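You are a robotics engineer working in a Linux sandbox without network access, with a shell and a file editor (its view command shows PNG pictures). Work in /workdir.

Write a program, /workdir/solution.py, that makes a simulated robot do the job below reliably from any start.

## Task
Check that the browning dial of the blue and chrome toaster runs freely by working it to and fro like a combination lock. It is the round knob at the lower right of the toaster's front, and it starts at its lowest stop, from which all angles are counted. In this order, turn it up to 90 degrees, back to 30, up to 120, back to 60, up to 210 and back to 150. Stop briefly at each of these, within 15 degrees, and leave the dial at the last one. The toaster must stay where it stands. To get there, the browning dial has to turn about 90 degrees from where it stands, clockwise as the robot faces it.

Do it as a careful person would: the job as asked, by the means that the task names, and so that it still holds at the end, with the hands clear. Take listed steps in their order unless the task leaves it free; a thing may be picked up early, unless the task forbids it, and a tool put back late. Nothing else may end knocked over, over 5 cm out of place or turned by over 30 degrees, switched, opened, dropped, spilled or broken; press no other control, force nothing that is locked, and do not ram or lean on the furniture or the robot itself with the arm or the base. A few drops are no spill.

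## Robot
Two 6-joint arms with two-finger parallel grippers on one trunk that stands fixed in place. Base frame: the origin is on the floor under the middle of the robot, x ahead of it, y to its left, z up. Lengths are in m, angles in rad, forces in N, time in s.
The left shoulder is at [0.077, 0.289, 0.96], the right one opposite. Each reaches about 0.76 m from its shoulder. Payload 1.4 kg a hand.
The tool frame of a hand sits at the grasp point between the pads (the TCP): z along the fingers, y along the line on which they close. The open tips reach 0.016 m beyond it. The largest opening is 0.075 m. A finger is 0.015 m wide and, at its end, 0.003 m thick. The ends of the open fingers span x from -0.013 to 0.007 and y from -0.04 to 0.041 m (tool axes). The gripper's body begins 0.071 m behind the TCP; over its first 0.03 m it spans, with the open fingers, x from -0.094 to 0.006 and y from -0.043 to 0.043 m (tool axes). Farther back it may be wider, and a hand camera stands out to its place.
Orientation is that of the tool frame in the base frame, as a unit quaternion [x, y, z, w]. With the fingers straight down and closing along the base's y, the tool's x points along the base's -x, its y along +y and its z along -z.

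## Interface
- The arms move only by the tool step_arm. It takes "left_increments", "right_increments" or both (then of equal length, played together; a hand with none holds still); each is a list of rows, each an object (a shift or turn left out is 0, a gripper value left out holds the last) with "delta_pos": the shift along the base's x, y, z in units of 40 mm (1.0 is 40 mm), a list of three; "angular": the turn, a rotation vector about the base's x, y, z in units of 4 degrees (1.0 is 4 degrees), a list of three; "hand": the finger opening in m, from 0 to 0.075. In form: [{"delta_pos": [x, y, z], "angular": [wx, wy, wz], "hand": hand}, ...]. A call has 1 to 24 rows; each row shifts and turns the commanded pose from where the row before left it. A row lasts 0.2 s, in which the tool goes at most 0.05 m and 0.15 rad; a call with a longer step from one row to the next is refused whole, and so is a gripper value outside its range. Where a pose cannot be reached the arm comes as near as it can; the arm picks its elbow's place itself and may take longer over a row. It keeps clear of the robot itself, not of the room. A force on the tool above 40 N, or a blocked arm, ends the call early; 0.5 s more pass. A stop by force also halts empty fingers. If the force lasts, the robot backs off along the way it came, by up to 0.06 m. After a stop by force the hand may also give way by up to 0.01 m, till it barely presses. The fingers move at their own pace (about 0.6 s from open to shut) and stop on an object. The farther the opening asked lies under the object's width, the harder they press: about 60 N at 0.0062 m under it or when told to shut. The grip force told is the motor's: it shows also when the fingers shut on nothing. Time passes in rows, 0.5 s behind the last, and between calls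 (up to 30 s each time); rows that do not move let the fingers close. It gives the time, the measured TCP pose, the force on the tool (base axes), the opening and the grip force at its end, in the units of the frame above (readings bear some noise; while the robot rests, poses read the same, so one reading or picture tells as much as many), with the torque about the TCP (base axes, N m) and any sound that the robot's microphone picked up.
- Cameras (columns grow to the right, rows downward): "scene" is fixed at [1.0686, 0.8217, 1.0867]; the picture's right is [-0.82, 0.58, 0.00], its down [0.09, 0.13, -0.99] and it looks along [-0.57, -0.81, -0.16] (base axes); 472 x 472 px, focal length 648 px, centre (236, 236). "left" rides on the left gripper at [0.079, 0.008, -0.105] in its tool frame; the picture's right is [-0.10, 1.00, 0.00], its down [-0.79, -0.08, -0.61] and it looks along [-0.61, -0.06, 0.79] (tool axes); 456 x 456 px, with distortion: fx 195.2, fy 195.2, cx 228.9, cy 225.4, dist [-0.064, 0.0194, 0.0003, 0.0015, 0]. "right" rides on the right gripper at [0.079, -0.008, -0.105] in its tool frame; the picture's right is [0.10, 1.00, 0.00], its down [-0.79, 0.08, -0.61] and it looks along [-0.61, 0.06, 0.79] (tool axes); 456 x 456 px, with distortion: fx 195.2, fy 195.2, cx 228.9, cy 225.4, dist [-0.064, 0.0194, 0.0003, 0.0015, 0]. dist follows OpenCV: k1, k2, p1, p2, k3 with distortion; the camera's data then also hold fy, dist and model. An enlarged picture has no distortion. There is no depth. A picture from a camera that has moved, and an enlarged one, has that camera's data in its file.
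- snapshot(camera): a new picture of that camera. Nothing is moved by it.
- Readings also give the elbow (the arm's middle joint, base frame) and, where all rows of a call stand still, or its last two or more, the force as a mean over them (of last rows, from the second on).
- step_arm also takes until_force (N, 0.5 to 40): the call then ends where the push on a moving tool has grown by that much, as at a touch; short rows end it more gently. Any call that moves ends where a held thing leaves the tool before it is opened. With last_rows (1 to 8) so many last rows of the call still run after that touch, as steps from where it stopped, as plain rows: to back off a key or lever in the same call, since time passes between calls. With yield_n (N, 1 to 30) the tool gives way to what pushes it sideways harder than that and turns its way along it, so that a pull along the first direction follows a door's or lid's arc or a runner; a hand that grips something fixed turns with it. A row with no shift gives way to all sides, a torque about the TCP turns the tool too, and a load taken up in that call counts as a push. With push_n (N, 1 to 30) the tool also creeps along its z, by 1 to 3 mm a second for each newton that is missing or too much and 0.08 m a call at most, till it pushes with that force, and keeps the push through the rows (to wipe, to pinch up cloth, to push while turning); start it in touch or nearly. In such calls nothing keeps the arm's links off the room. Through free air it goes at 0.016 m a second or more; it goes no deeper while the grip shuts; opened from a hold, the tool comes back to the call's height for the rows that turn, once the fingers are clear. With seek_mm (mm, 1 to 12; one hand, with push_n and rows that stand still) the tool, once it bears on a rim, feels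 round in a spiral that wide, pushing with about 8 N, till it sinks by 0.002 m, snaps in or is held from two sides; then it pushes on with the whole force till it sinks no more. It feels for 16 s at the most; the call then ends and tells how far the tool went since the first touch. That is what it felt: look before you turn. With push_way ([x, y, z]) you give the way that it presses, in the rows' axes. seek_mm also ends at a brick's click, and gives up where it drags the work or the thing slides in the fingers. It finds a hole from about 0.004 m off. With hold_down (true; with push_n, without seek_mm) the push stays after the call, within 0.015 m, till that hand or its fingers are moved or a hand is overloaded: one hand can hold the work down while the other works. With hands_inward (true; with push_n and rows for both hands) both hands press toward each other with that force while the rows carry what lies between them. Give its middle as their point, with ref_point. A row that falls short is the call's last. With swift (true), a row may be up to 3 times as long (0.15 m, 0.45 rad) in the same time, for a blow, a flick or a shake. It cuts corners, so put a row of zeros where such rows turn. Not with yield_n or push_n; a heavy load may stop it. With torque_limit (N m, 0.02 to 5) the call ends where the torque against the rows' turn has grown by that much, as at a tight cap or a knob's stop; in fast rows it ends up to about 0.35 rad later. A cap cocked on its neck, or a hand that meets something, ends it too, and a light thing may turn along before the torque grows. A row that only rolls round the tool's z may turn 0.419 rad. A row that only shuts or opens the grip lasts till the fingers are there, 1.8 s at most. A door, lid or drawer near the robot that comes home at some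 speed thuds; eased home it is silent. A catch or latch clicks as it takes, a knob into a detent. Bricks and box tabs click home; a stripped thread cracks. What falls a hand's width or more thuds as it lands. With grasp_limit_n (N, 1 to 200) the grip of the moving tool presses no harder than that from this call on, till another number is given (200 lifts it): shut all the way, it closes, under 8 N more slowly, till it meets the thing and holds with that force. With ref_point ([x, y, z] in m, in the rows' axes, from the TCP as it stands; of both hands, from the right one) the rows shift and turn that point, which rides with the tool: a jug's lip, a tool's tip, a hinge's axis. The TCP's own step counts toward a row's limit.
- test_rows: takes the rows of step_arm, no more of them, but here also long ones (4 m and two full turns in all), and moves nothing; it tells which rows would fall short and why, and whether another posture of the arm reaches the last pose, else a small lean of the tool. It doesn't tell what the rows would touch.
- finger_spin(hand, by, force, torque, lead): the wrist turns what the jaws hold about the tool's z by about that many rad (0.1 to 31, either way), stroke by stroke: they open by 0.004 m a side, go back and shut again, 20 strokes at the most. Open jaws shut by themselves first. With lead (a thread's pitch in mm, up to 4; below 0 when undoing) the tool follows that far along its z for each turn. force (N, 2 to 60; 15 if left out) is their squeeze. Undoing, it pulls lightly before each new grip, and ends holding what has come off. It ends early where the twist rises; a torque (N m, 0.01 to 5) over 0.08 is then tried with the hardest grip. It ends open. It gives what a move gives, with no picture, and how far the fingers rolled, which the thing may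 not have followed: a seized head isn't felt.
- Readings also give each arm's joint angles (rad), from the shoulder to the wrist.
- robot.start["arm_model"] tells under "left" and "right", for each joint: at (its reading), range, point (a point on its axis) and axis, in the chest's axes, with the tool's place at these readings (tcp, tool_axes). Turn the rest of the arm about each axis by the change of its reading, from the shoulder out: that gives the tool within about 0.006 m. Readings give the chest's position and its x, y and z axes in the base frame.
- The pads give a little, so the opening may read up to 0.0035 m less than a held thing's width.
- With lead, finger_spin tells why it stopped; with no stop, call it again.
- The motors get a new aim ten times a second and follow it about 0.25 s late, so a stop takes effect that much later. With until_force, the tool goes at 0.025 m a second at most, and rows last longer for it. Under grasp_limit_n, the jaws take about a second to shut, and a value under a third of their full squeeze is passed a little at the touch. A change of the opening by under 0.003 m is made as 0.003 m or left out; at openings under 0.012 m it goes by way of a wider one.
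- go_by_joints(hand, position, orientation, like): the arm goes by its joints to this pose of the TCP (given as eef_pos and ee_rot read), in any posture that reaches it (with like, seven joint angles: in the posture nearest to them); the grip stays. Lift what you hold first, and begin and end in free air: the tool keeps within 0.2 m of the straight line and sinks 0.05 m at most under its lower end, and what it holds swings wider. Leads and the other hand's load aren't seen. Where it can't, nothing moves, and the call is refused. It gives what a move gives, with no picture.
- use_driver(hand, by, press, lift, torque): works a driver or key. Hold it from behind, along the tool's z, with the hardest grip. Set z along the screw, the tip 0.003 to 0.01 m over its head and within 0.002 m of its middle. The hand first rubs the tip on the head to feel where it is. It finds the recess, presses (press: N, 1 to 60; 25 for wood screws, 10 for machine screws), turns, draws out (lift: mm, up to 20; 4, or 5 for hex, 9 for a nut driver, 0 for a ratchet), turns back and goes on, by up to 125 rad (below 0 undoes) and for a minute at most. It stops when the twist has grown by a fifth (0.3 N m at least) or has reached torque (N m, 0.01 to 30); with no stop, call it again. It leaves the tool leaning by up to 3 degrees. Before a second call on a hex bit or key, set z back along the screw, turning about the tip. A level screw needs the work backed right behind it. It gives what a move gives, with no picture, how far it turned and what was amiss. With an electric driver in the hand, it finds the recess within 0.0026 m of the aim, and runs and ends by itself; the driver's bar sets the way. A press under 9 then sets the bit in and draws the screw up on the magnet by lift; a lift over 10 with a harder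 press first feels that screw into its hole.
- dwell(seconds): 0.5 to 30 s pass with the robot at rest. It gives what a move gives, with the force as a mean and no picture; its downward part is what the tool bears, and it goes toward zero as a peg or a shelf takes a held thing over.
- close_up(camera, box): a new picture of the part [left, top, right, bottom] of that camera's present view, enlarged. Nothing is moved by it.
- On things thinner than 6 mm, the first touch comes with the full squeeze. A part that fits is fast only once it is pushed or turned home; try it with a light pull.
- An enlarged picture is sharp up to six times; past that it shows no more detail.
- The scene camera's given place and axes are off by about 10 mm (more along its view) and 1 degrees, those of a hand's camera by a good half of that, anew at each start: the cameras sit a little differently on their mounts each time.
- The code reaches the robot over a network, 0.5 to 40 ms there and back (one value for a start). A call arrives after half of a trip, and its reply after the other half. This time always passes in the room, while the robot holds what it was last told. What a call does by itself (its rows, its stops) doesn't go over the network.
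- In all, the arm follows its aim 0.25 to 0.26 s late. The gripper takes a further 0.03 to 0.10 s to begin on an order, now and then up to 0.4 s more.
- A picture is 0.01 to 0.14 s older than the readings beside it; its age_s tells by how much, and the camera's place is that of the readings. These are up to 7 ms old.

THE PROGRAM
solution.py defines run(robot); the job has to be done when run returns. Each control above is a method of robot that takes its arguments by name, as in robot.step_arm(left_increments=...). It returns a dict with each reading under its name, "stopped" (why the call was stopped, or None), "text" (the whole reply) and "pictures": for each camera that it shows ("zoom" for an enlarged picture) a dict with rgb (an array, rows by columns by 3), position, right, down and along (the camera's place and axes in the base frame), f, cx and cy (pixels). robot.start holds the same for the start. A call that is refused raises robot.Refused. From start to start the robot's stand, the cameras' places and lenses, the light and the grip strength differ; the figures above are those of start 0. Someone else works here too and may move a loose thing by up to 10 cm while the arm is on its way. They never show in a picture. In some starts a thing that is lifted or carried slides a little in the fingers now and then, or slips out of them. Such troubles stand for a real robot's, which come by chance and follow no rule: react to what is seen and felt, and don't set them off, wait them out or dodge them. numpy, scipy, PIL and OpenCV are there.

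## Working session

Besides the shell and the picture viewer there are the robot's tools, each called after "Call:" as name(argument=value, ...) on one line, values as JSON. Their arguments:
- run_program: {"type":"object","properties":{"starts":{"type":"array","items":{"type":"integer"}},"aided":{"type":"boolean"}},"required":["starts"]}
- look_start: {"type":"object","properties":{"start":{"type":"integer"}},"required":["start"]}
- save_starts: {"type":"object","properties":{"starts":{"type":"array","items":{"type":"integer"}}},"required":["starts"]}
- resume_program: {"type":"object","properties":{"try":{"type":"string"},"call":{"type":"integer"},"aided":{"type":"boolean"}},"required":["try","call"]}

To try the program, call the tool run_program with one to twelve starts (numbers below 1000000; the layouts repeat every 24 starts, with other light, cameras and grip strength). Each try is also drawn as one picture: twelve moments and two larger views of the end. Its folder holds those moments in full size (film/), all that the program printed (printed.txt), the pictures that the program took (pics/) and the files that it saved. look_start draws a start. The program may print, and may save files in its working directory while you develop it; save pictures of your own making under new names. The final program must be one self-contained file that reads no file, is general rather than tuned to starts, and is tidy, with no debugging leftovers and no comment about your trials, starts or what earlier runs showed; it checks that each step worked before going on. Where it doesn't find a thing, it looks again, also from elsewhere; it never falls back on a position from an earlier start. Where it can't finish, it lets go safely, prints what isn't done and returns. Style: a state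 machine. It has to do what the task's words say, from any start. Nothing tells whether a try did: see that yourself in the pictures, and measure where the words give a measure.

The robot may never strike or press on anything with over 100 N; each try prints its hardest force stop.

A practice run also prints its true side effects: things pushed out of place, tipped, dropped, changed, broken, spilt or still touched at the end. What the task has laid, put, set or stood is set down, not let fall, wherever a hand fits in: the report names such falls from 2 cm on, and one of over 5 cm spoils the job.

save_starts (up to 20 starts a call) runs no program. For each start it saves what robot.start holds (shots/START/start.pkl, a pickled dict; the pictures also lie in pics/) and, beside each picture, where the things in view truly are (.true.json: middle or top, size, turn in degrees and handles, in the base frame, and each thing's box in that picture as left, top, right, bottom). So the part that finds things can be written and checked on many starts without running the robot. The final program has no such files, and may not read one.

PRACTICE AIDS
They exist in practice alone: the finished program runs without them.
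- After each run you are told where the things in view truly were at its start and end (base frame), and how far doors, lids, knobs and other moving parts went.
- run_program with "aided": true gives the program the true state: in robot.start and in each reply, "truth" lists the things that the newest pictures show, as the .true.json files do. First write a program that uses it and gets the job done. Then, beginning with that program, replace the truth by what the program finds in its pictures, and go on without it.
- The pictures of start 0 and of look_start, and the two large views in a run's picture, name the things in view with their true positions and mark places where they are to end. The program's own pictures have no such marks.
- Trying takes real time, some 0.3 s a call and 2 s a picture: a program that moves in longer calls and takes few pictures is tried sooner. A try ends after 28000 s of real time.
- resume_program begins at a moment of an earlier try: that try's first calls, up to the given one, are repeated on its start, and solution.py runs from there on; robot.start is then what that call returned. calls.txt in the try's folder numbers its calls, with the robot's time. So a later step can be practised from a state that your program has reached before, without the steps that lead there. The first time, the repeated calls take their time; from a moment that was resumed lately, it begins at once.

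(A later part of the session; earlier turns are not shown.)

```bash
cd /workdir && ls && cat dev/build.sh && wc -l dev/main.py dev/job.py && cat dev/main.py
```

```text
dev
pics
runs
shots
solution.py
start0
cd /workdir; if [ "$1" = clean ]; then cat dev/main.py dev/job.py > solution.py; else cat dev/main.py dev/job.py dev/tail.py > solution.py; fi; python -c "import solution"
  443 dev/main.py
  204 dev/job.py
  647 total
"""Works the toaster's browning dial to and fro with the left hand, like a combination lock.

The hand camera finds the toaster's front panel by its outline and steers the fingers onto the
knob. The dial is turned in short strokes, and its pointer is read after each of them.

Poses are 4 x 4 matrices, lengths are in m, and dial angles and rolls are in degrees, clockwise.
The panel's frame lies where the dial's axis meets the panel: x right, y up, z toward the robot.
"""
import itertools

import cv2
import numpy as np
from numpy.linalg import inv, norm
from scipy.spatial.transform import Rotation

# The job
STOPS = (90, 30, 120, 60, 210, 150)
TOLERANCE = 15
NEAR_ENOUGH = 5
PAUSE = 1.5

# The toaster, in the panel's frame
PANEL_MIDDLE = -0.038
TABLE_LEVEL = -0.049
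KNOB_WIDTH = 0.0245
KNOB_MIDDLE = 0.0113
KNOB_FACE = 0.0143
POINTER_AT_ZERO = -125

# The hand, in the tool's frame
PAD = np.array([-0.001, 0.0, 0.0125])
FINGERTIPS = np.array([0.0, 0.0, 0.016])
BODY = np.array([(x, y, z) for y in (-0.047, 0.047)
                 for x, z in ((0.006, -0.057), (0.006, -0.101), (-0.094, -0.101), (-0.094, -0.071))])
CAMERA_RADIUS = 0.022
JOINT_FRICTION = np.radians([0.15, 0.97, 0.42, 0.3, 0.24, 0.26])
WIDE_OPEN, OPEN = 0.075, 0.042
GRIP_FORCE = 10
CLOSE_BY, WELL_BACK = 0.015, 0.03
VIEW = [98, 60, 358, 320]

UP = np.array([0.0, 0.0, 1.0])
DARK, BLUE = 0, 1


class Trouble(Exception):
    """A step did not work."""


# ---------------------------------------------------------------------------------- geometry

def unit(vectors):
    return vectors / norm(vectors, axis=-1, keepdims=True)


def pose(rotation=np.eye(3), shift=(0.0, 0.0, 0.0)):
    place = np.eye(4)
    place[:3, :3], place[:3, 3] = rotation, shift
    return place


def turn(axis, degrees):
    return pose(Rotation.from_euler(axis, degrees, degrees=True).as_matrix())


def slide(x, y, z):
    return pose(shift=(x, y, z))


def twist(six):
    return pose(Rotation.from_rotvec(six[3:]).as_matrix(), six[:3])


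def carry(place, points):
    return np.asarray(points) @ place[:3, :3].T + place[:3, 3]


def gap(start, end):
    """The shift and the rotation vector that lead from one pose to another."""
    return np.r_[end[:3, 3] - start[:3, 3], Rotation.from_matrix(end[:3, :3] @ start[:3, :3].T).as_rotvec()]


def upright(origin, normal):
    """A frame with its z along the normal and its y upward."""
    z = unit(np.asarray(normal, float))
    x = unit(np.cross(UP, z))
    return pose(np.c_[x, np.cross(z, x), z], origin)


def tool_pose(reply):
    return pose(Rotation.from_quat(reply["left_ee_rot"]).as_matrix(), reply["left_eef_pos"])


def camera_pose(picture):
    axes = Rotation.from_matrix(np.c_[picture["right"], picture["down"], picture["along"]])
    return pose(axes.as_matrix(), picture["position"])


# ------------------------------------------------------------------------------------ vision

class Edges:
    """Short pieces of an outline: middle, direction, the way to the marked side and its tint."""

    def __init__(self):
        self.points, self.along, self.inward = np.empty((3, 0, 3))
        self.tint = np.empty(0, int)

    def add(self, points, along, inward, tint):
        self.points = np.r_[self.points, points]
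        self.along = np.r_[self.along, np.broadcast_to(along, points.shape)]
        self.inward = np.r_[self.inward, np.broadcast_to(inward, points.shape)]
        self.tint = np.r_[self.tint, np.full(len(points), tint)]

    def line(self, start, end, inward, count, tint=DARK):
        points = np.linspace(start, end, count + 2)[1:-1]
        self.add(points, unit(np.subtract(end, start)), inward, tint)

    def ring(self, middle, radius, count):
        angles = np.linspace(0, 2 * np.pi, count, endpoint=False)
        outward = np.c_[np.cos(angles), np.sin(angles), np.zeros(count)]
        self.add(middle + radius * outward, np.cross(UP, outward), -outward, DARK)


def panel_edges():
    """The toaster's front: two blue trims, the lever's slot, the plinth and three buttons."""
    edges, mid = Edges(), PANEL_MIDDLE
    for side in (-1, 1):
        edges.line((mid + side * 0.0717, -0.032, 0), (mid + side * 0.0714, 0.093, 0), (side, 0, 0), 41, BLUE)
        edges.line((mid + side * 0.00344, 0.0135, 0), (mid + side * 0.00344, 0.067, 0), (-side, 0, 0), 17)
    edges.line((mid - 0.003, 0.0132, 0), (mid + 0.003, 0.0132, 0), (0, 1, 0), 3)
    edges.line((mid - 0.071, -0.0341, -0.0007), (mid + 0.071, -0.0341, -0.0007), (0, -1, 0), 46)
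    for height in (-0.0195, 0.0045, 0.0285):
        edges.ring((-0.0739, height, 0.0002), 0.00723, 14)
    return edges


def finger_section(width, side, level):
    """Corners of a finger's cross-section (0 tip, 1 kink, 2 shoulder, 3 root): two inner, two outer."""
    z, far, thick = ((0.016, -0.0065, 0.0029), (-0.0111, -0.0258, 0.0075),
                     (-0.04, -0.0465, 0.0195), (-0.071, -0.0686, 0.03))[level]
    return np.array([(x, side * (width / 2 + y), z) for y in (0, thick) for x in (0.006, far)])


def finger_edges(width):
    """The outline of both fingers as the hand camera sees it."""
    edges = Edges()
    for side in (-1, 1):
        tip, kink, shoulder = (finger_section(width, side, level) for level in range(3))
        edges.line(tip[0], tip[1], (0, side, 0), 6)
        edges.line(tip[1], (kink[1] + shoulder[1]) / 2, (0, side, 0), 16)
        edges.line(tip[2], kink[2], (0, -side, 0), 10)
        edges.line(kink[2], shoulder[2], (0, -side, 0), 12)
    return edges


PANEL = panel_edges()


class Picture:
    """An undistorted picture. Points and poses handed to it are in the camera's frame."""

    def __init__(self, data):
        self.focal, self.centre = data["f"], np.array([data["cx"], data["cy"]])
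        rgb = cv2.GaussianBlur(np.asarray(data["rgb"], np.float32), (0, 0), 0.8)
        self.grey = rgb.mean(axis=2)
        self.light = self.grey + 0.15 * self.grey.mean() + 2
        self.layers = np.dstack([-self.grey, rgb[..., 2] - 0.7 * (rgb[..., 0] + rgb[..., 1]), self.light])
        self.clear = np.ones(self.grey.shape, np.uint8)

    def project(self, points):
        return points[..., :2] / np.maximum(points[..., 2:], 1e-3) * self.focal + self.centre

    @staticmethod
    def sample(layer, pixels, outside=cv2.BORDER_REPLICATE):
        at = np.asarray(pixels, np.float32).reshape(len(pixels), -1, 2)
        values = cv2.remap(layer, at, None, cv2.INTER_LINEAR, borderMode=outside)
        return values.reshape(pixels.shape[:-1] + layer.shape[2:])

    def shows(self, pixels):
        return self.sample(self.clear, pixels, cv2.BORDER_CONSTANT) > 0

    def mask_hand(self, tool, width):
        """Leaves out what the gripper hides."""
        parts = [np.r_[finger_section(width, side, level), finger_section(width, side, level + 1)]
                 for side in (-1, 1) for level in range(3)]
        for part in parts + [BODY]:
            pixels = self.project(carry(tool, part)).astype(np.int32)
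            cv2.fillConvexPoly(self.clear, cv2.convexHull(pixels), 0)
        self.clear = cv2.erode(self.clear, np.ones((7, 7), np.uint8))

    def trace(self, edges, place):
        """Where the edges lie in the picture: pixel, step along and normal toward the marked side."""
        at = self.project(carry(place, edges.points))
        along, inward = (self.project(carry(place, edges.points + 0.001 * way)) - at
                         for way in (edges.along, edges.inward))
        normal = unit(along[:, ::-1] * [1, -1])
        return at, along, normal * np.sign(np.sum(normal * inward, axis=1, keepdims=True))

    def find_edges(self, edges, place, reach):
        """The best step in tint within reach (pixels) of each edge: pixel, normal, strength, visible."""
        at, along, normal = self.trace(edges, place)
        steps, rows = np.arange(-reach - 1, reach + 2), np.arange(len(at))
        grid = (at[:, None, None] + normal[:, None, None] * steps[:, None, None]
                + along[:, None, None] * np.linspace(-1, 1, 5)[:, None])
        values = self.sample(self.layers, grid).mean(axis=2)
        slope = np.gradient(values[rows, :, edges.tint], axis=1) / values[..., 2].mean(axis=1, keepdims=True)
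        peak = 1 + np.argmax(slope[:, 1:-1] * np.exp(-0.5 * (steps[1:-1] / reach) ** 2), axis=1)
        before, top, after = (slope[rows, peak + k] for k in (-1, 0, 1))
        offset = steps[peak] + np.clip(0.5 * (after - before) / np.maximum(2 * top - before - after, 1e-6), -1, 1)
        return at + normal * offset[:, None], normal, np.clip(top / 0.1, 0, 1), self.shows(at)


def fit_pose(pictures, edges, start, guess, shift_doubt, turn_doubt):
    """Lays the edges onto the pictures, from start and drawn toward guess.

    Gives the share of the edges that is found, and their pose.
    """
    prior = np.repeat([shift_doubt, turn_doubt], 3) ** -2.0
    change = gap(np.eye(4), inv(guess) @ start)
    for reach in (8, 5, 3, 3):
        found = [picture.find_edges(edges, guess @ twist(change), reach) for picture in pictures]
        pixels, normals, strength, visible = (np.concatenate(column) for column in zip(*found))

        def misses(six):
            points = carry(guess @ twist(six), edges.points)
            return np.sum((np.concatenate([p.project(points) for p in pictures]) - pixels) * normals, axis=1)

        for _ in range(5):
            miss = misses(change)
            jacobian = np.column_stack([(misses(change + step) - miss) / 1e-5 for step in 1e-5 * np.eye(6)])
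            weighted = jacobian.T * visible * strength / (1 + (4 * miss / reach) ** 2) ** 2
            change = change - np.linalg.solve(weighted @ jacobian + np.diag(prior), weighted @ miss + prior * change)
    support = np.sum(visible * strength * (np.abs(misses(change)) < 1.0)) / max(visible.sum(), 0.5 * len(visible))
    return support, guess @ twist(change)


def find_fingers(pictures, width, guess):
    """The tool's true pose before the camera, and how well the pictures bear it out."""
    edges, steps = finger_edges(width), np.arange(-0.02, 0.0201, 0.002)
    shifts = np.array(list(itertools.product(steps, repeat=3)))
    scores = np.zeros(len(shifts))
    for picture in pictures:
        normal = picture.trace(edges, guess)[2]
        pixels = picture.project(carry(guess, edges.points) + shifts[:, None])
        smooth = cv2.GaussianBlur(picture.light, (0, 0), 1.5)
        outside, inside = (picture.sample(smooth, pixels + step * normal) for step in (-3.5, 3.5))
        scores += np.tanh(3 * (outside - inside) / (outside + inside)).mean(axis=1)
    return fit_pose(pictures, edges, slide(*shifts[np.argmax(scores)]) @ guess, guess, 0.008, 0.008)


def match_panel(picture, plane, span, cell):
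    """Slides the panel's outline over a plane, up to span each way. Gives the best score and pose."""
    low = PANEL.points[:, :2].min(axis=0)
    cells = np.round((PANEL.points[:, :2] - low) / cell).astype(int)
    votes = np.c_[PANEL.inward[:, :2] * (PANEL.tint == DARK)[:, None], PANEL.inward[:, 0] * (PANEL.tint == BLUE)]
    stencil = np.zeros((*(cells.max(axis=0) + 1)[::-1], 3), np.float32)
    np.add.at(stencil, (cells[:, 1], cells[:, 0]), votes / len(cells))

    margin = round(span / cell)
    left, bottom = low - margin * cell
    lens = np.array([[picture.focal, 0, picture.centre[0]], [0, picture.focal, picture.centre[1]], [0, 0, 1]])
    warp = lens @ plane[:3, [0, 1, 3]] @ np.array([[cell, 0, left], [0, cell, bottom], [0, 0, 1]])
    size = (stencil.shape[1] + 2 * margin, stencil.shape[0] + 2 * margin)
    flat = cv2.warpPerspective(np.dstack([picture.layers, picture.clear]), warp, size,
                               flags=cv2.INTER_LINEAR | cv2.WARP_INVERSE_MAP)
    dark, blue, light, clear = cv2.split(cv2.GaussianBlur(flat, (0, 0), 1.0))
    gain = (clear > 0.95) / (1.2 * light + 1e-3)
    slopes = [cv2.Sobel(layer, -1, dx, 1 - dx) * gain for layer, dx in ((dark, 1), (dark, 0), (blue, 1))]
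    scores = cv2.matchTemplate(np.tanh(np.dstack(slopes)).astype(np.float32), stencil, cv2.TM_CCORR)
    _, score, _, (column, row) = cv2.minMaxLoc(scores)
    return score, plane @ slide((column - margin) * cell, (row - margin) * cell, 0)


def best_matches(hits, count):
    return [place for _, place in sorted(hits, key=lambda hit: -hit[0])[:count]]


def find_panel_near(picture, guess, doubt):
    """The panel's pose within about doubt (m) of the guess, and how well the picture bears it out."""
    depths, turn_doubt = np.arange(-2, 3) * 0.04 * norm(guess[:3, 3]), 1.2 * doubt
    hits = [match_panel(picture, guess @ slide(0, 0, depth) @ turn("z", roll), doubt, 0.0015)
            for depth in depths for roll in np.degrees([-turn_doubt, 0, turn_doubt])]
    fits = [fit_pose([picture], PANEL, start, guess, doubt / 2, turn_doubt)
            for start in best_matches(hits, 4) + [guess]]
    return max(fits, key=lambda fit: fit[0])


def find_panel_anywhere(picture, camera):
    """Looks for an upright panel that roughly faces the camera, whose pose in the room is given."""
    ray = camera[:3, :3] @ unit(np.r_[(np.array(picture.grey.shape) / 2 - picture.centre) / picture.focal, 1])
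    hits = []
    for distance, yaw, roll in itertools.product(np.geomspace(0.28, 0.75, 15), range(-45, 46, 15), (-3, 3)):
        plane = upright(camera[:3, 3] + distance * ray, ray * [-1, -1, 0]) @ turn("y", yaw) @ turn("z", roll)
        hits.append(match_panel(picture, inv(camera) @ plane, 0.6 * distance, 0.0025))
    return max((find_panel_near(picture, place, 0.05) for place in best_matches(hits, 4)), key=lambda fit: fit[0])


def read_pointer(picture, panel):
    """How well the dark bar on the knob's face fits each dial angle from 0 to 359."""
    bearing = np.radians(np.arange(360) + POINTER_AT_ZERO)
    outward = np.c_[np.sin(bearing), np.cos(bearing), np.zeros(360)][:, None, None]
    across = np.cross(UP, outward)
    points = (KNOB_FACE * UP + outward * np.linspace(0.0042, 0.0105, 10)[:, None, None]
              + across * np.arange(-7, 8)[:, None] * 0.0004)
    strip = picture.sample(picture.light, picture.project(carry(panel, points)))
    scores = []
    for middle in range(5, 10):
        bar = strip[..., middle - 1:middle + 2].mean(axis=2)
        sides = np.minimum(strip[..., middle - 5], strip[..., middle + 5])
        scores.append(np.tanh(4 * (sides - bar) / (sides + bar)).mean(axis=1))
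    return np.max(scores, axis=0)


# --------------------------------------------------------------------------------------- arm

class Linkage:
    """The left arm's kinematics."""

    def __init__(self, start):
        model = start["arm_model"]["left"]
        chest = pose(np.transpose(start["chest axes"]), start["chest position"])
        self.driven = norm(model["axis"], axis=1) > 0.5
        axes, points, self.home, self.limits = (np.array(model[key])[self.driven]
                                                for key in ("axis", "point", "at", "range"))
        self.axes, self.points = unit(axes @ chest[:3, :3].T), carry(chest, points)
        self.tool = chest @ pose(Rotation.from_matrix(np.transpose(model["tool_axes"])).as_matrix(), model["tcp"])

    def forward(self, joints):
        """The tool's pose and its Jacobian."""
        rotations = Rotation.from_rotvec(self.axes * (joints - self.home)[:, None]).as_matrix()
        place, axes, points = np.eye(4), [], []
        for rotation, axis, point in zip(rotations, self.axes, self.points):
            axes.append(place[:3, :3] @ axis)
            points.append(carry(place, point))
            place = place @ pose(rotation, point - rotation @ point)
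        place = place @ self.tool
        return place, np.c_[np.cross(axes, place[:3, 3] - points), axes].T

    def inverse(self, target, joints, margin=0.0):
        """The joint angles near the given ones that reach the target, or None."""
        for _ in range(30):
            joints = np.clip(joints, self.limits[:, 0] + margin, self.limits[:, 1] - margin)
            place, jacobian = self.forward(joints)
            miss = gap(place, target)
            if np.abs(miss).max() < 1e-5:
                return joints
            step = np.linalg.solve(jacobian.T @ jacobian + 1e-6 * np.eye(6), jacobian.T @ miss)
            joints = joints + step / max(1.0, np.abs(step).max() / 0.3)
        return None


class Arm:
    """Moves the left arm. Each joint is aimed beyond its goal by what friction and sag hold it back."""

    def __init__(self, robot):
        self.robot, self.linkage = robot, Linkage(robot.start)
        self.note(robot.start)
        self.aim = self.place
        self.sag, self.way = np.zeros(6), np.zeros(6)

    def note(self, reply):
        self.place, self.width = tool_pose(reply), reply["left_width"]
        read = np.array(reply["left_joint angles"])[self.linkage.driven]
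        steady = self.linkage.inverse(self.place, read)
        self.joints = read if steady is None else steady

    def send(self, rows, **options):
        reply = self.robot.step_arm(left_increments=rows, **options)
        self.note(reply)
        if reply["stopped"]:
            self.aim, self.way = self.place, np.zeros(6)
            raise Trouble(f"the arm was stopped ({reply['stopped']})")

    def joint_path(self, target, speed):
        """Joint angles along the straight way to a pose, one set a row."""
        step, path = gap(self.place, target), [self.joints]
        count = int(max(norm(step[:3]) / 0.02, norm(step[3:]) / 0.1) / speed) + 1
        for share in np.linspace(0, 1, count + 1)[1:]:
            rotation = Rotation.from_rotvec(share * step[3:]).as_matrix() @ self.place[:3, :3]
            path.append(self.linkage.inverse(pose(rotation, self.place[:3, 3] + share * step[:3]), path[-1], 0.03))
            if path[-1] is None:
                raise Trouble("the way is out of the arm's reach")
        return path[1:]

    def move(self, target, speed=1.0, free=True):
        """Goes straight to a pose. In free air it also learns how far the joints sag."""
        path, passed, rows = self.joint_path(target, speed), self.joints, []
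        for goal in path:
            moving = np.abs(goal - passed) > 0.001
            self.way = np.where(moving, np.sign(goal - passed), self.way)
            passed = np.where(moving, goal, passed)
            aim = self.linkage.forward(goal + self.sag + self.way * JOINT_FRICTION)[0]
            step, self.aim = gap(self.aim, aim), aim
            parts = int(max(norm(step[:3]) / 0.045, norm(step[3:]) / 0.14)) + 1
            rows += parts * [{"delta_pos": (step[:3] / parts / 0.04).tolist(),
                              "angular": (np.degrees(step[3:]) / parts / 4).tolist()}]
        for first in range(0, len(rows), 24):
            self.send(rows[first:first + 24])
        if free:
            self.sag += 0.3 * np.clip(path[-1] - self.joints, -0.02, 0.02)

    def set_fingers(self, width):
        self.send([{"hand": width}], grasp_limit_n=GRIP_FORCE)

    def wait(self, seconds):
        self.note(self.robot.dwell(seconds=seconds))


class Sweep:
    """A way to hold the knob: the hand's tilt and skew, and the rolls between which it fits in.

    The camera stays left of the dial, where the fingers hide little of the panel from it.
    """

    def __init__(self, skew, tilt, arm, panel, lens):
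        self.attitude = turn("y", tilt) @ turn("x", skew) @ slide(*-PAD)

        def fits(roll):
            tool = self.hold(roll)
            lowest = min(carry(tool, lens)[1] - CAMERA_RADIUS, carry(tool, BODY)[:, 1].min())
            return (lowest > TABLE_LEVEL + 0.01
                    and arm.linkage.inverse(panel @ self.hold(roll, -0.012), arm.joints, 0.1) is not None)

        runs = [list(run) for good, run in itertools.groupby(np.arange(20, 110, 2.5), fits) if good]
        rolls = max(runs, key=len, default=[0.0])
        self.middle, self.span = np.mean(rolls), np.ptp(rolls)

    def hold(self, roll, back=0.0):
        """The tool's pose in the panel's frame. At roll 0 the camera hangs below the fingers."""
        return slide(0, 0, KNOB_MIDDLE + back) @ turn("x", 180) @ turn("z", 90 + roll) @ self.attitude


def plan_sweep(arm, panel, lens):
    """The least slanted hold that allows a good stroke, clear of the table and well within reach."""
    sweeps = []
    for skew, tilt in itertools.product((8, 10, 12, 14), (10, 5, 0, -5)):
        sweeps.append(Sweep(skew, tilt, arm, panel, lens))
        if sweeps[-1].span >= 30:
            break
    best = max(sweeps, key=lambda sweep: sweep.span)
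    if best.span < 15:
        raise Trouble("the hand has no room to turn the dial")
    return best
```

```bash
cd /workdir && cat dev/job.py && cat dev/tail.py && cat dev/show.py && ls runs
```

```text
# --------------------------------------------------------------------------------------- job

class Job:
    """The state machine. Each state is a method that returns the next state, or None at the end."""

    def __init__(self, robot):
        self.robot, self.arm = robot, Arm(robot)
        self.mount = inv(self.arm.place) @ camera_pose(robot.start["pictures"]["left"])
        self.calibrated = False
        self.panel = self.sweep = None
        self.stops, self.angle, self.way = list(STOPS), 0.0, 1
        self.roll = self.amount = 0.0
        self.tries_left, self.retries_left = 80, 5

    def run(self):
        state = self.search
        while state:
            try:
                state = state()
            except (Trouble, self.robot.Refused) as trouble:
                print(f"{state.__name__}: {trouble}")
                state = self.give_up if state == self.recover else self.recover

    # Helpers

    def camera(self):
        return self.arm.place @ self.mount

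    def hand(self):
        """The tool's pose in the panel's frame."""
        return inv(self.panel) @ self.arm.place

    def gaze(self, eye, target):
        """Brings the camera to eye, hanging below the hand, with the fingertips before the target."""
        lens = self.mount[:3, 3]
        ahead = unit(FINGERTIPS - lens)
        side = unit(np.cross(ahead, np.cross([0, -1, 0], ahead)))
        sight = pose(np.c_[side, np.cross(-ahead, side), -ahead], lens)
        self.arm.move(upright(eye, np.subtract(eye, target)) @ inv(sight))

    def hover(self, back, up=0.0, speed=1.0):
        """Brings the pads this far before and above the knob."""
        self.arm.move(self.panel @ slide(0, up, 0) @ self.sweep.hold(self.roll, back), speed)

    def look(self):
        picture = Picture(self.robot.close_up(camera="left", box=VIEW)["pictures"]["zoom"])
        if self.calibrated:
            picture.mask_hand(inv(self.mount), self.arm.width)
        return picture

    def locate(self, doubt=0.012):
        """Takes a picture and corrects the panel's pose by it, as the arm's readings see it from here."""
        picture = self.look()
        support, place = find_panel_near(picture, inv(self.camera()) @ self.panel, doubt)
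        if support < 0.65:
            raise Trouble("the toaster is not where it was seen")
        self.panel = self.camera() @ place
        return picture

    def read_dial(self, picture):
        """Corrects the dial's angle by its pointer. Tells whether the pointer was plainly seen."""
        scores = read_pointer(picture, inv(self.camera()) @ self.panel)
        angles = np.argmax(scores) + np.arange(-180, 180)
        scores = scores[angles % 360]
        if scores[180] < max(0.4, 2 * scores[:155].max(), 2 * scores[205:].max()):
            return False
        weights = np.maximum(scores - 0.8 * scores[180], 0)
        self.angle = (np.average(angles, weights=weights) + 55) % 360 - 55
        return True

    def advance(self, back, aside, along):
        """Goes forward along the dial's axis. Tells whether the pads are seen to arrive within these bounds."""
        self.hover(back, speed=0.2)
        self.locate()
        miss = carry(self.hand(), PAD) - (KNOB_MIDDLE + back) * UP
        return norm(miss[:2]) < aside and abs(miss[2]) < along

    def back_away(self):
        """Lets go, draws the fingers off the knob and lifts the hand."""
        if self.arm.width < OPEN - 0.003:
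            self.arm.set_fingers(OPEN)
        if self.panel is not None and carry(self.hand(), PAD)[2] < 0.1:
            for up, back in ((0, 0.025), (0.08, 0.08)):
                self.arm.move(self.panel @ slide(0, up, back) @ self.hand(), speed=0.5)

    # States

    def search(self):
        self.arm.set_fingers(WIDE_OPEN)
        shoulder = self.arm.linkage.points[1]
        for offset, bearing in itertools.product(((0.25, -0.14, 0.06), (0.33, -0.07, 0.1)), (-20, 15, -40)):
            eye = shoulder + offset
            try:
                self.gaze(eye, eye + carry(turn("z", bearing), (0.4, 0, -0.12)))
            except Trouble:
                continue
            support, place = find_panel_anywhere(self.look(), self.camera())
            if support > 0.7:
                self.panel = self.camera() @ place
                return self.approach if self.calibrated else self.calibrate
        print("The toaster is nowhere to be seen.")
        return self.give_up

    def calibrate(self):
        """Finds how the camera sits on the hand, from the fingers' outline against the table."""
        pictures = []
        for left, out in ((0.22, 0.19), (0.25, 0.25), (0.13, 0.12), (0.2, 0.1)):
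            try:
                self.gaze(*carry(self.panel, [(-0.02, 0.18, 0.34), (-left, TABLE_LEVEL, out)]))
            except Trouble:
                continue
            pictures.append(self.look())
            support, tool = find_fingers(pictures, self.arm.width, inv(self.mount))
            if support > 0.75:
                self.mount, self.calibrated = inv(tool), True
                return self.approach
        raise Trouble("the fingers do not stand out in the picture")

    def approach(self):
        self.gaze(*carry(self.panel, [(-0.02, 0.16, 0.32), (-0.02, 0.12, 0)]))
        self.locate(doubt=0.06)
        self.arm.set_fingers(OPEN)
        for up, back in ((0.06, 0.11), (0.02, 0.05)):
            self.sweep = plan_sweep(self.arm, self.panel, self.mount[:3, 3])
            self.roll = self.sweep.middle
            self.hover(back, up)
            self.locate(doubt=0.04)
        return self.read

    def read(self):
        for up, back in ((0.0, WELL_BACK), (0.02, 0.05), (0.06, 0.11)):
            self.hover(back, up, speed=0.4)
            if self.read_dial(self.locate(doubt=0.02)):
                return self.decide
        raise Trouble("the dial's pointer cannot be made out")

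    def decide(self):
        left = self.stops[0] - self.angle
        if -2 * NEAR_ENOUGH <= left * self.way <= NEAR_ENOUGH:
            return self.rest
        strokes = max(1, np.ceil((abs(left) - NEAR_ENOUGH / 2) / self.sweep.span))
        self.amount = np.clip(left / strokes, -self.sweep.span, self.sweep.span)
        self.roll = self.sweep.middle - self.amount / 2
        return self.engage

    def engage(self):
        """Comes in from well back each time, since the joints only arrive truly on a steady way."""
        self.tries_left -= 1
        if self.tries_left < 0:
            print("The dial does not follow the fingers.")
            return self.give_up
        self.hover(WELL_BACK, speed=0.6)
        if self.advance(CLOSE_BY, aside=0.006, along=0.004) and self.advance(0.0, aside=0.004, along=0.0025):
            return self.grip
        return self.engage

    def grip(self):
        self.arm.set_fingers(0.0)
        if abs(self.arm.width - KNOB_WIDTH) > 0.004:
            raise Trouble(f"the fingers closed to {self.arm.width:.4f} m, which is not the knob")
        return self.stroke

    def stroke(self):
        self.arm.move(self.panel @ turn("z", -self.amount) @ self.hand(), speed=0.5, free=False)
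        self.roll += self.amount
        self.angle += self.amount
        self.arm.set_fingers(OPEN)
        return self.read

    def rest(self):
        self.arm.wait(PAUSE)
        print(f"Stopped at {self.angle:.0f} degrees for {self.stops.pop(0)}.")
        self.way = -self.way
        return self.decide if self.stops else self.verify

    def verify(self):
        self.back_away()
        self.read_dial(self.locate(doubt=0.03))
        if abs(self.angle - STOPS[-1]) > 2 * NEAR_ENOUGH:
            self.stops, self.way = [STOPS[-1]], np.sign(STOPS[-1] - self.angle)
            raise Trouble(f"the dial has moved to {self.angle:.0f} degrees")
        print(f"Done: the dial stands at {self.angle:.0f} degrees.")
        return None

    def recover(self):
        self.retries_left -= 1
        if self.retries_left < 0:
            return self.give_up
        self.back_away()
        return self.search

    def give_up(self):
        try:
            self.back_away()
        except (Trouble, self.robot.Refused) as trouble:
            print(f"The hand could not draw back: {trouble}")
        print(f"Not done: the stops at {self.stops} degrees. The dial stands at about {self.angle:.0f}.")
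        return None


def run(robot):
    Job(robot).run()


# ---- development logging
import pickle, builtins
LOG = []
def _wrap(cls, name, after):
    f = getattr(cls, name)
    def g(self, *a, **k):
        r = f(self, *a, **k); after(self, r, a, k); return r
    g.__name__ = name
    setattr(cls, name, g)
class Spy:
    def __init__(s, robot): s._r = robot; s.start = robot.start; s.Refused = robot.Refused; s.job = None
    def __getattr__(s, n):
        def call(**k):
            r = getattr(s._r, n)(**k)
            import inspect as I
            st = [f.function for f in I.stack(0)[1:8]]
            LOG.append(('call', n, st, k, {a: b for a, b in r.items() if not a.startswith(('right', 'chest'))}))
            return r
        return call
def _state(s): return dict(panel=s.panel.copy(), place=s.arm.place.copy(), mount=s.mount.copy(), angle=s.angle, width=s.arm.width, sag=s.arm.sag.copy(), sweep=s.sweep and (s.sweep.attitude, (s.sweep.middle-s.sweep.span/2,s.sweep.middle+s.sweep.span/2)), roll=s.roll, stops=list(s.stops))
_wrap(Job, 'locate', lambda s, r, a, k: LOG.append(('locate', _state(s))))
_wrap(Job, 'read_dial', lambda s, r, a, k: LOG.append(('dial', r, s.angle)))
_wrap(Arm, 'move', lambda s, r, a, k: LOG.append(('follow', a[0], s.place.copy(), s.sag.copy(), s.way.copy(), s.aim.copy())))
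_near = find_panel_near
def find_panel_near(*a):
    r = _near(*a); LOG.append(('support', r[0])); return r
_ff = find_fingers
def find_fingers(*a):
    r = _ff(*a); LOG.append(('fingers', r[0])); return r
def print(*a):
    LOG.append(('print', ' '.join(map(str, a))))
    if not str(a[0]).startswith('Stopped'): builtins.print(*a)
def run(robot):
    try:
        Job(Spy(robot)).run()
    finally:
        pickle.dump((LOG, {k: v for k, v in robot.start.items() if k != 'pictures'}), open('log.pkl', 'wb'))
import sys,pickle,importlib.util;import numpy as np
sys.path.insert(0,'/workdir/dev')
from main import *
np.set_printoptions(precision=1,suppress=True,linewidth=190,floatmode='fixed')
def load(run): return pickle.load(open(f'/workdir/runs/{run}/log.pkl','rb'))
STATES='read engage search inspect calibrate approach align grip decide stroke rest release verify recover give_up'.split()
def show(run,lo=0,hi=1e9,follow=True):
    LOG,start=load(run);n=0;tr='';sup=[];state='';F=''
    for e in LOG:
        if e[0]=='call':
            n+=1;state=next((f for f in e[2] if f in STATES),state);r=e[4]
            if 'left_ft_force' in r: F=f"F{np.array(r['left_ft_force'])} w{r['left_width']*1000:.1f}"
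            if r.get('truth'):
                d=[x for x in r['truth'] if 'dial' in x['name']]
                if d: tr=f"true {d[0]['now']} {np.array(d[0]['centre'])*1000}"
        if not lo<=n<=hi: continue
        if e[0]=='call' and e[1]=='step_arm' and 'hand' in e[3]['left_increments'][0]: print(n,state,'hand',e[3]['left_increments'][0]['hand'],F,r['left_grasp_force'])
        if e[0]=='support': sup.append(round(float(e[1]),2))
        if e[0]=='fingers': print(n,'fingers',round(e[1],2))
        if e[0]=='print': print(n,'>>>',e[1],sup);sup=[]
        if e[0]=='follow' and follow: print(n,'   ',state,'miss',(carry(e[2],PAD)-carry(e[1],PAD))*1000,'sag',np.degrees(e[3]),e[4].astype(int),F)
        if e[0]=='locate':
            s=e[1];H=inv(s['panel'])@s['place'];att=''
            if s['sweep']:
                att=Rotation.from_matrix(((turn('x',180)@turn('z',90+s['roll'])).T@H)[:3,:3]).as_euler('YXZ',degrees=True)[:2]
            print(n,state,'sup',sup,'pad',(carry(H,PAD)-KNOB_MIDDLE*UP)*1000,f"roll {s['roll'] or 0:.1f}",att,'panel',s['panel'][:3,3]*1000,tr);sup=[]
        if e[0]=='dial': print('        dial',e[1],f'{e[2]:.1f}')
    print([ (s[1]['sweep'][1][0],s[1]['sweep'][1][-1]) for s in LOG if s[0]=='locate' and s[1]['sweep']][-1])
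if __name__=='__main__': show(sys.argv[1],*map(int,sys.argv[2:]))
003_start0
004_start15
005_start0
005_start1
005_start13
005_start2
005_start20
005_start22
005_start23
005_start5
005_start6
005_start7
005_start8
005_start9
006_start0
006_start1
006_start2
007_start0
007_start1
007_start2
008_start13
008_start23
008_start5
008_start7
```

```bash
cd /workdir && for s in 7 23 5 13; do echo "== $s"; python dev/show.py 008_start$s | grep -E ">>>|dial|read sup" | cut -c1-170 | awk '/read sup/{tr=$0; sub(/.*true /,"",tr); sub(/ \[.*/,"",tr); sup=$0; sub(/.*sup /,"",sup); sub(/ pad.*/,"",sup)} /dial (True|False)/{printf "%s/%s%s ", $3, tr, ($2=="False"?"(F)":"")} />>>/{print; }' ; done; ls runs/008_start7
```

```text
== 7
-0.5/0.0 31.5/29.0 58.5/58.0 86.2/85.6 45 >>> Stopped at 86 degrees for 90. []
59.2/57.5 30.0/29.4(F) 30.2/29.4 68 >>> Stopped at 30 degrees for 30. []
59.5/58.9 86.5/85.4 101.7/100.9 115.9/117.5 109 >>> Stopped at 116 degrees for 120. []
89.6/90.7 60.0/60.8(F) 59.9/60.8 132 >>> Stopped at 60 degrees for 60. []
90.1/88.8 117.2/118.2 137.2/140.1 161.3/164.1 185.7/188.1 207.8/209.5 193 >>> Stopped at 208 degrees for 210. []
181.0/181.2 151.0/152.0 214 >>> Stopped at 151 degrees for 150. []
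150.2/152.0 217 >>> Done: the dial stands at 150 degrees. []
== 23
-0.3/0.0 30.6/30.4 58.5/60.2 90.0/92.1(F) 93.4/92.1 47 >>> Stopped at 93 degrees for 90. []
61.7/60.9(F) 58.6/60.9 35.5/31.9 30.0/26.7(F) 27.9/26.7 82 >>> Stopped at 28 degrees for 30. []
58.6/58.2(F) 58.9/58.2 89.5/89.4(F) 92.0/89.4 120.0/117.2(F) 116.3/117.2 119 >>> Stopped at 116 degrees for 120. []
88.2/89.2(F) 88.7/89.2 60.0/61.8(F) 60.1/61.8 144 >>> Stopped at 60 degrees for 60. []
97.5/98.2(F) 98.5/98.2 135.7/134.7(F) 133.6/134.7 171.1/171.3(F) 171.0/171.3 206.6/207.9 194 >>> Stopped at 207 degrees for 210. []
178.3/179.1(F) 177.7/179.1 150.0/152.2(F) 149.8/152.2 219 >>> Stopped at 150 degrees for 150. []
152.0/152.2 222 >>> Done: the dial stands at 152 degrees. []
== 5
0.8/0.0 30.4/29.1 56.2/58.1 90.0/90.9 45 >>> Stopped at 90 degrees for 90. []
61.5/62.7 32.7/31.7 66 >>> Stopped at 33 degrees for 30. []
58.9/59.6 90.3/90.7 119.0/119.9 97 >>> Stopped at 119 degrees for 120. []
91.1/92.0 61.3/62.5 118 >>> Stopped at 61 degrees for 60. []
91.2/91.8 119.4/121.2 148.8/150.4 180.7/181.2 211.2/210.3 169 >>> Stopped at 211 degrees for 210. []
179.9/181.2 153.4/154.0 190 >>> Stopped at 153 degrees for 150. []
151.8/154.0 193 >>> Done: the dial stands at 152 degrees. []
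== 13
2.7/0.0 29.7/27.9 58.6/57.8 87.3/88.3 51 >>> Stopped at 87 degrees for 90. []
58.7/60.3(F) 58.5/60.3 32.4/32.8 74 >>> Stopped at 32 degrees for 30. []
62.3/62.0 89.1/90.6 119.7/120.0 108 >>> Stopped at 120 degrees for 120. []
90.3/90.4 60.0/60.6(F) 59.1/60.6 131 >>> Stopped at 59 degrees for 60. []
91.0/90.5 117.5/119.0 148.0/150.1 178.9/180.3 207.9/209.9 191 >>> Stopped at 208 degrees for 210. []
180.5/181.1 151.3/151.7 212 >>> Stopped at 151 degrees for 150. []
150.2/151.7 215 >>> Done: the dial stands at 150 degrees. []
calls.txt
film
film.png
log.pkl
pics
printed.txt
solution.py
```

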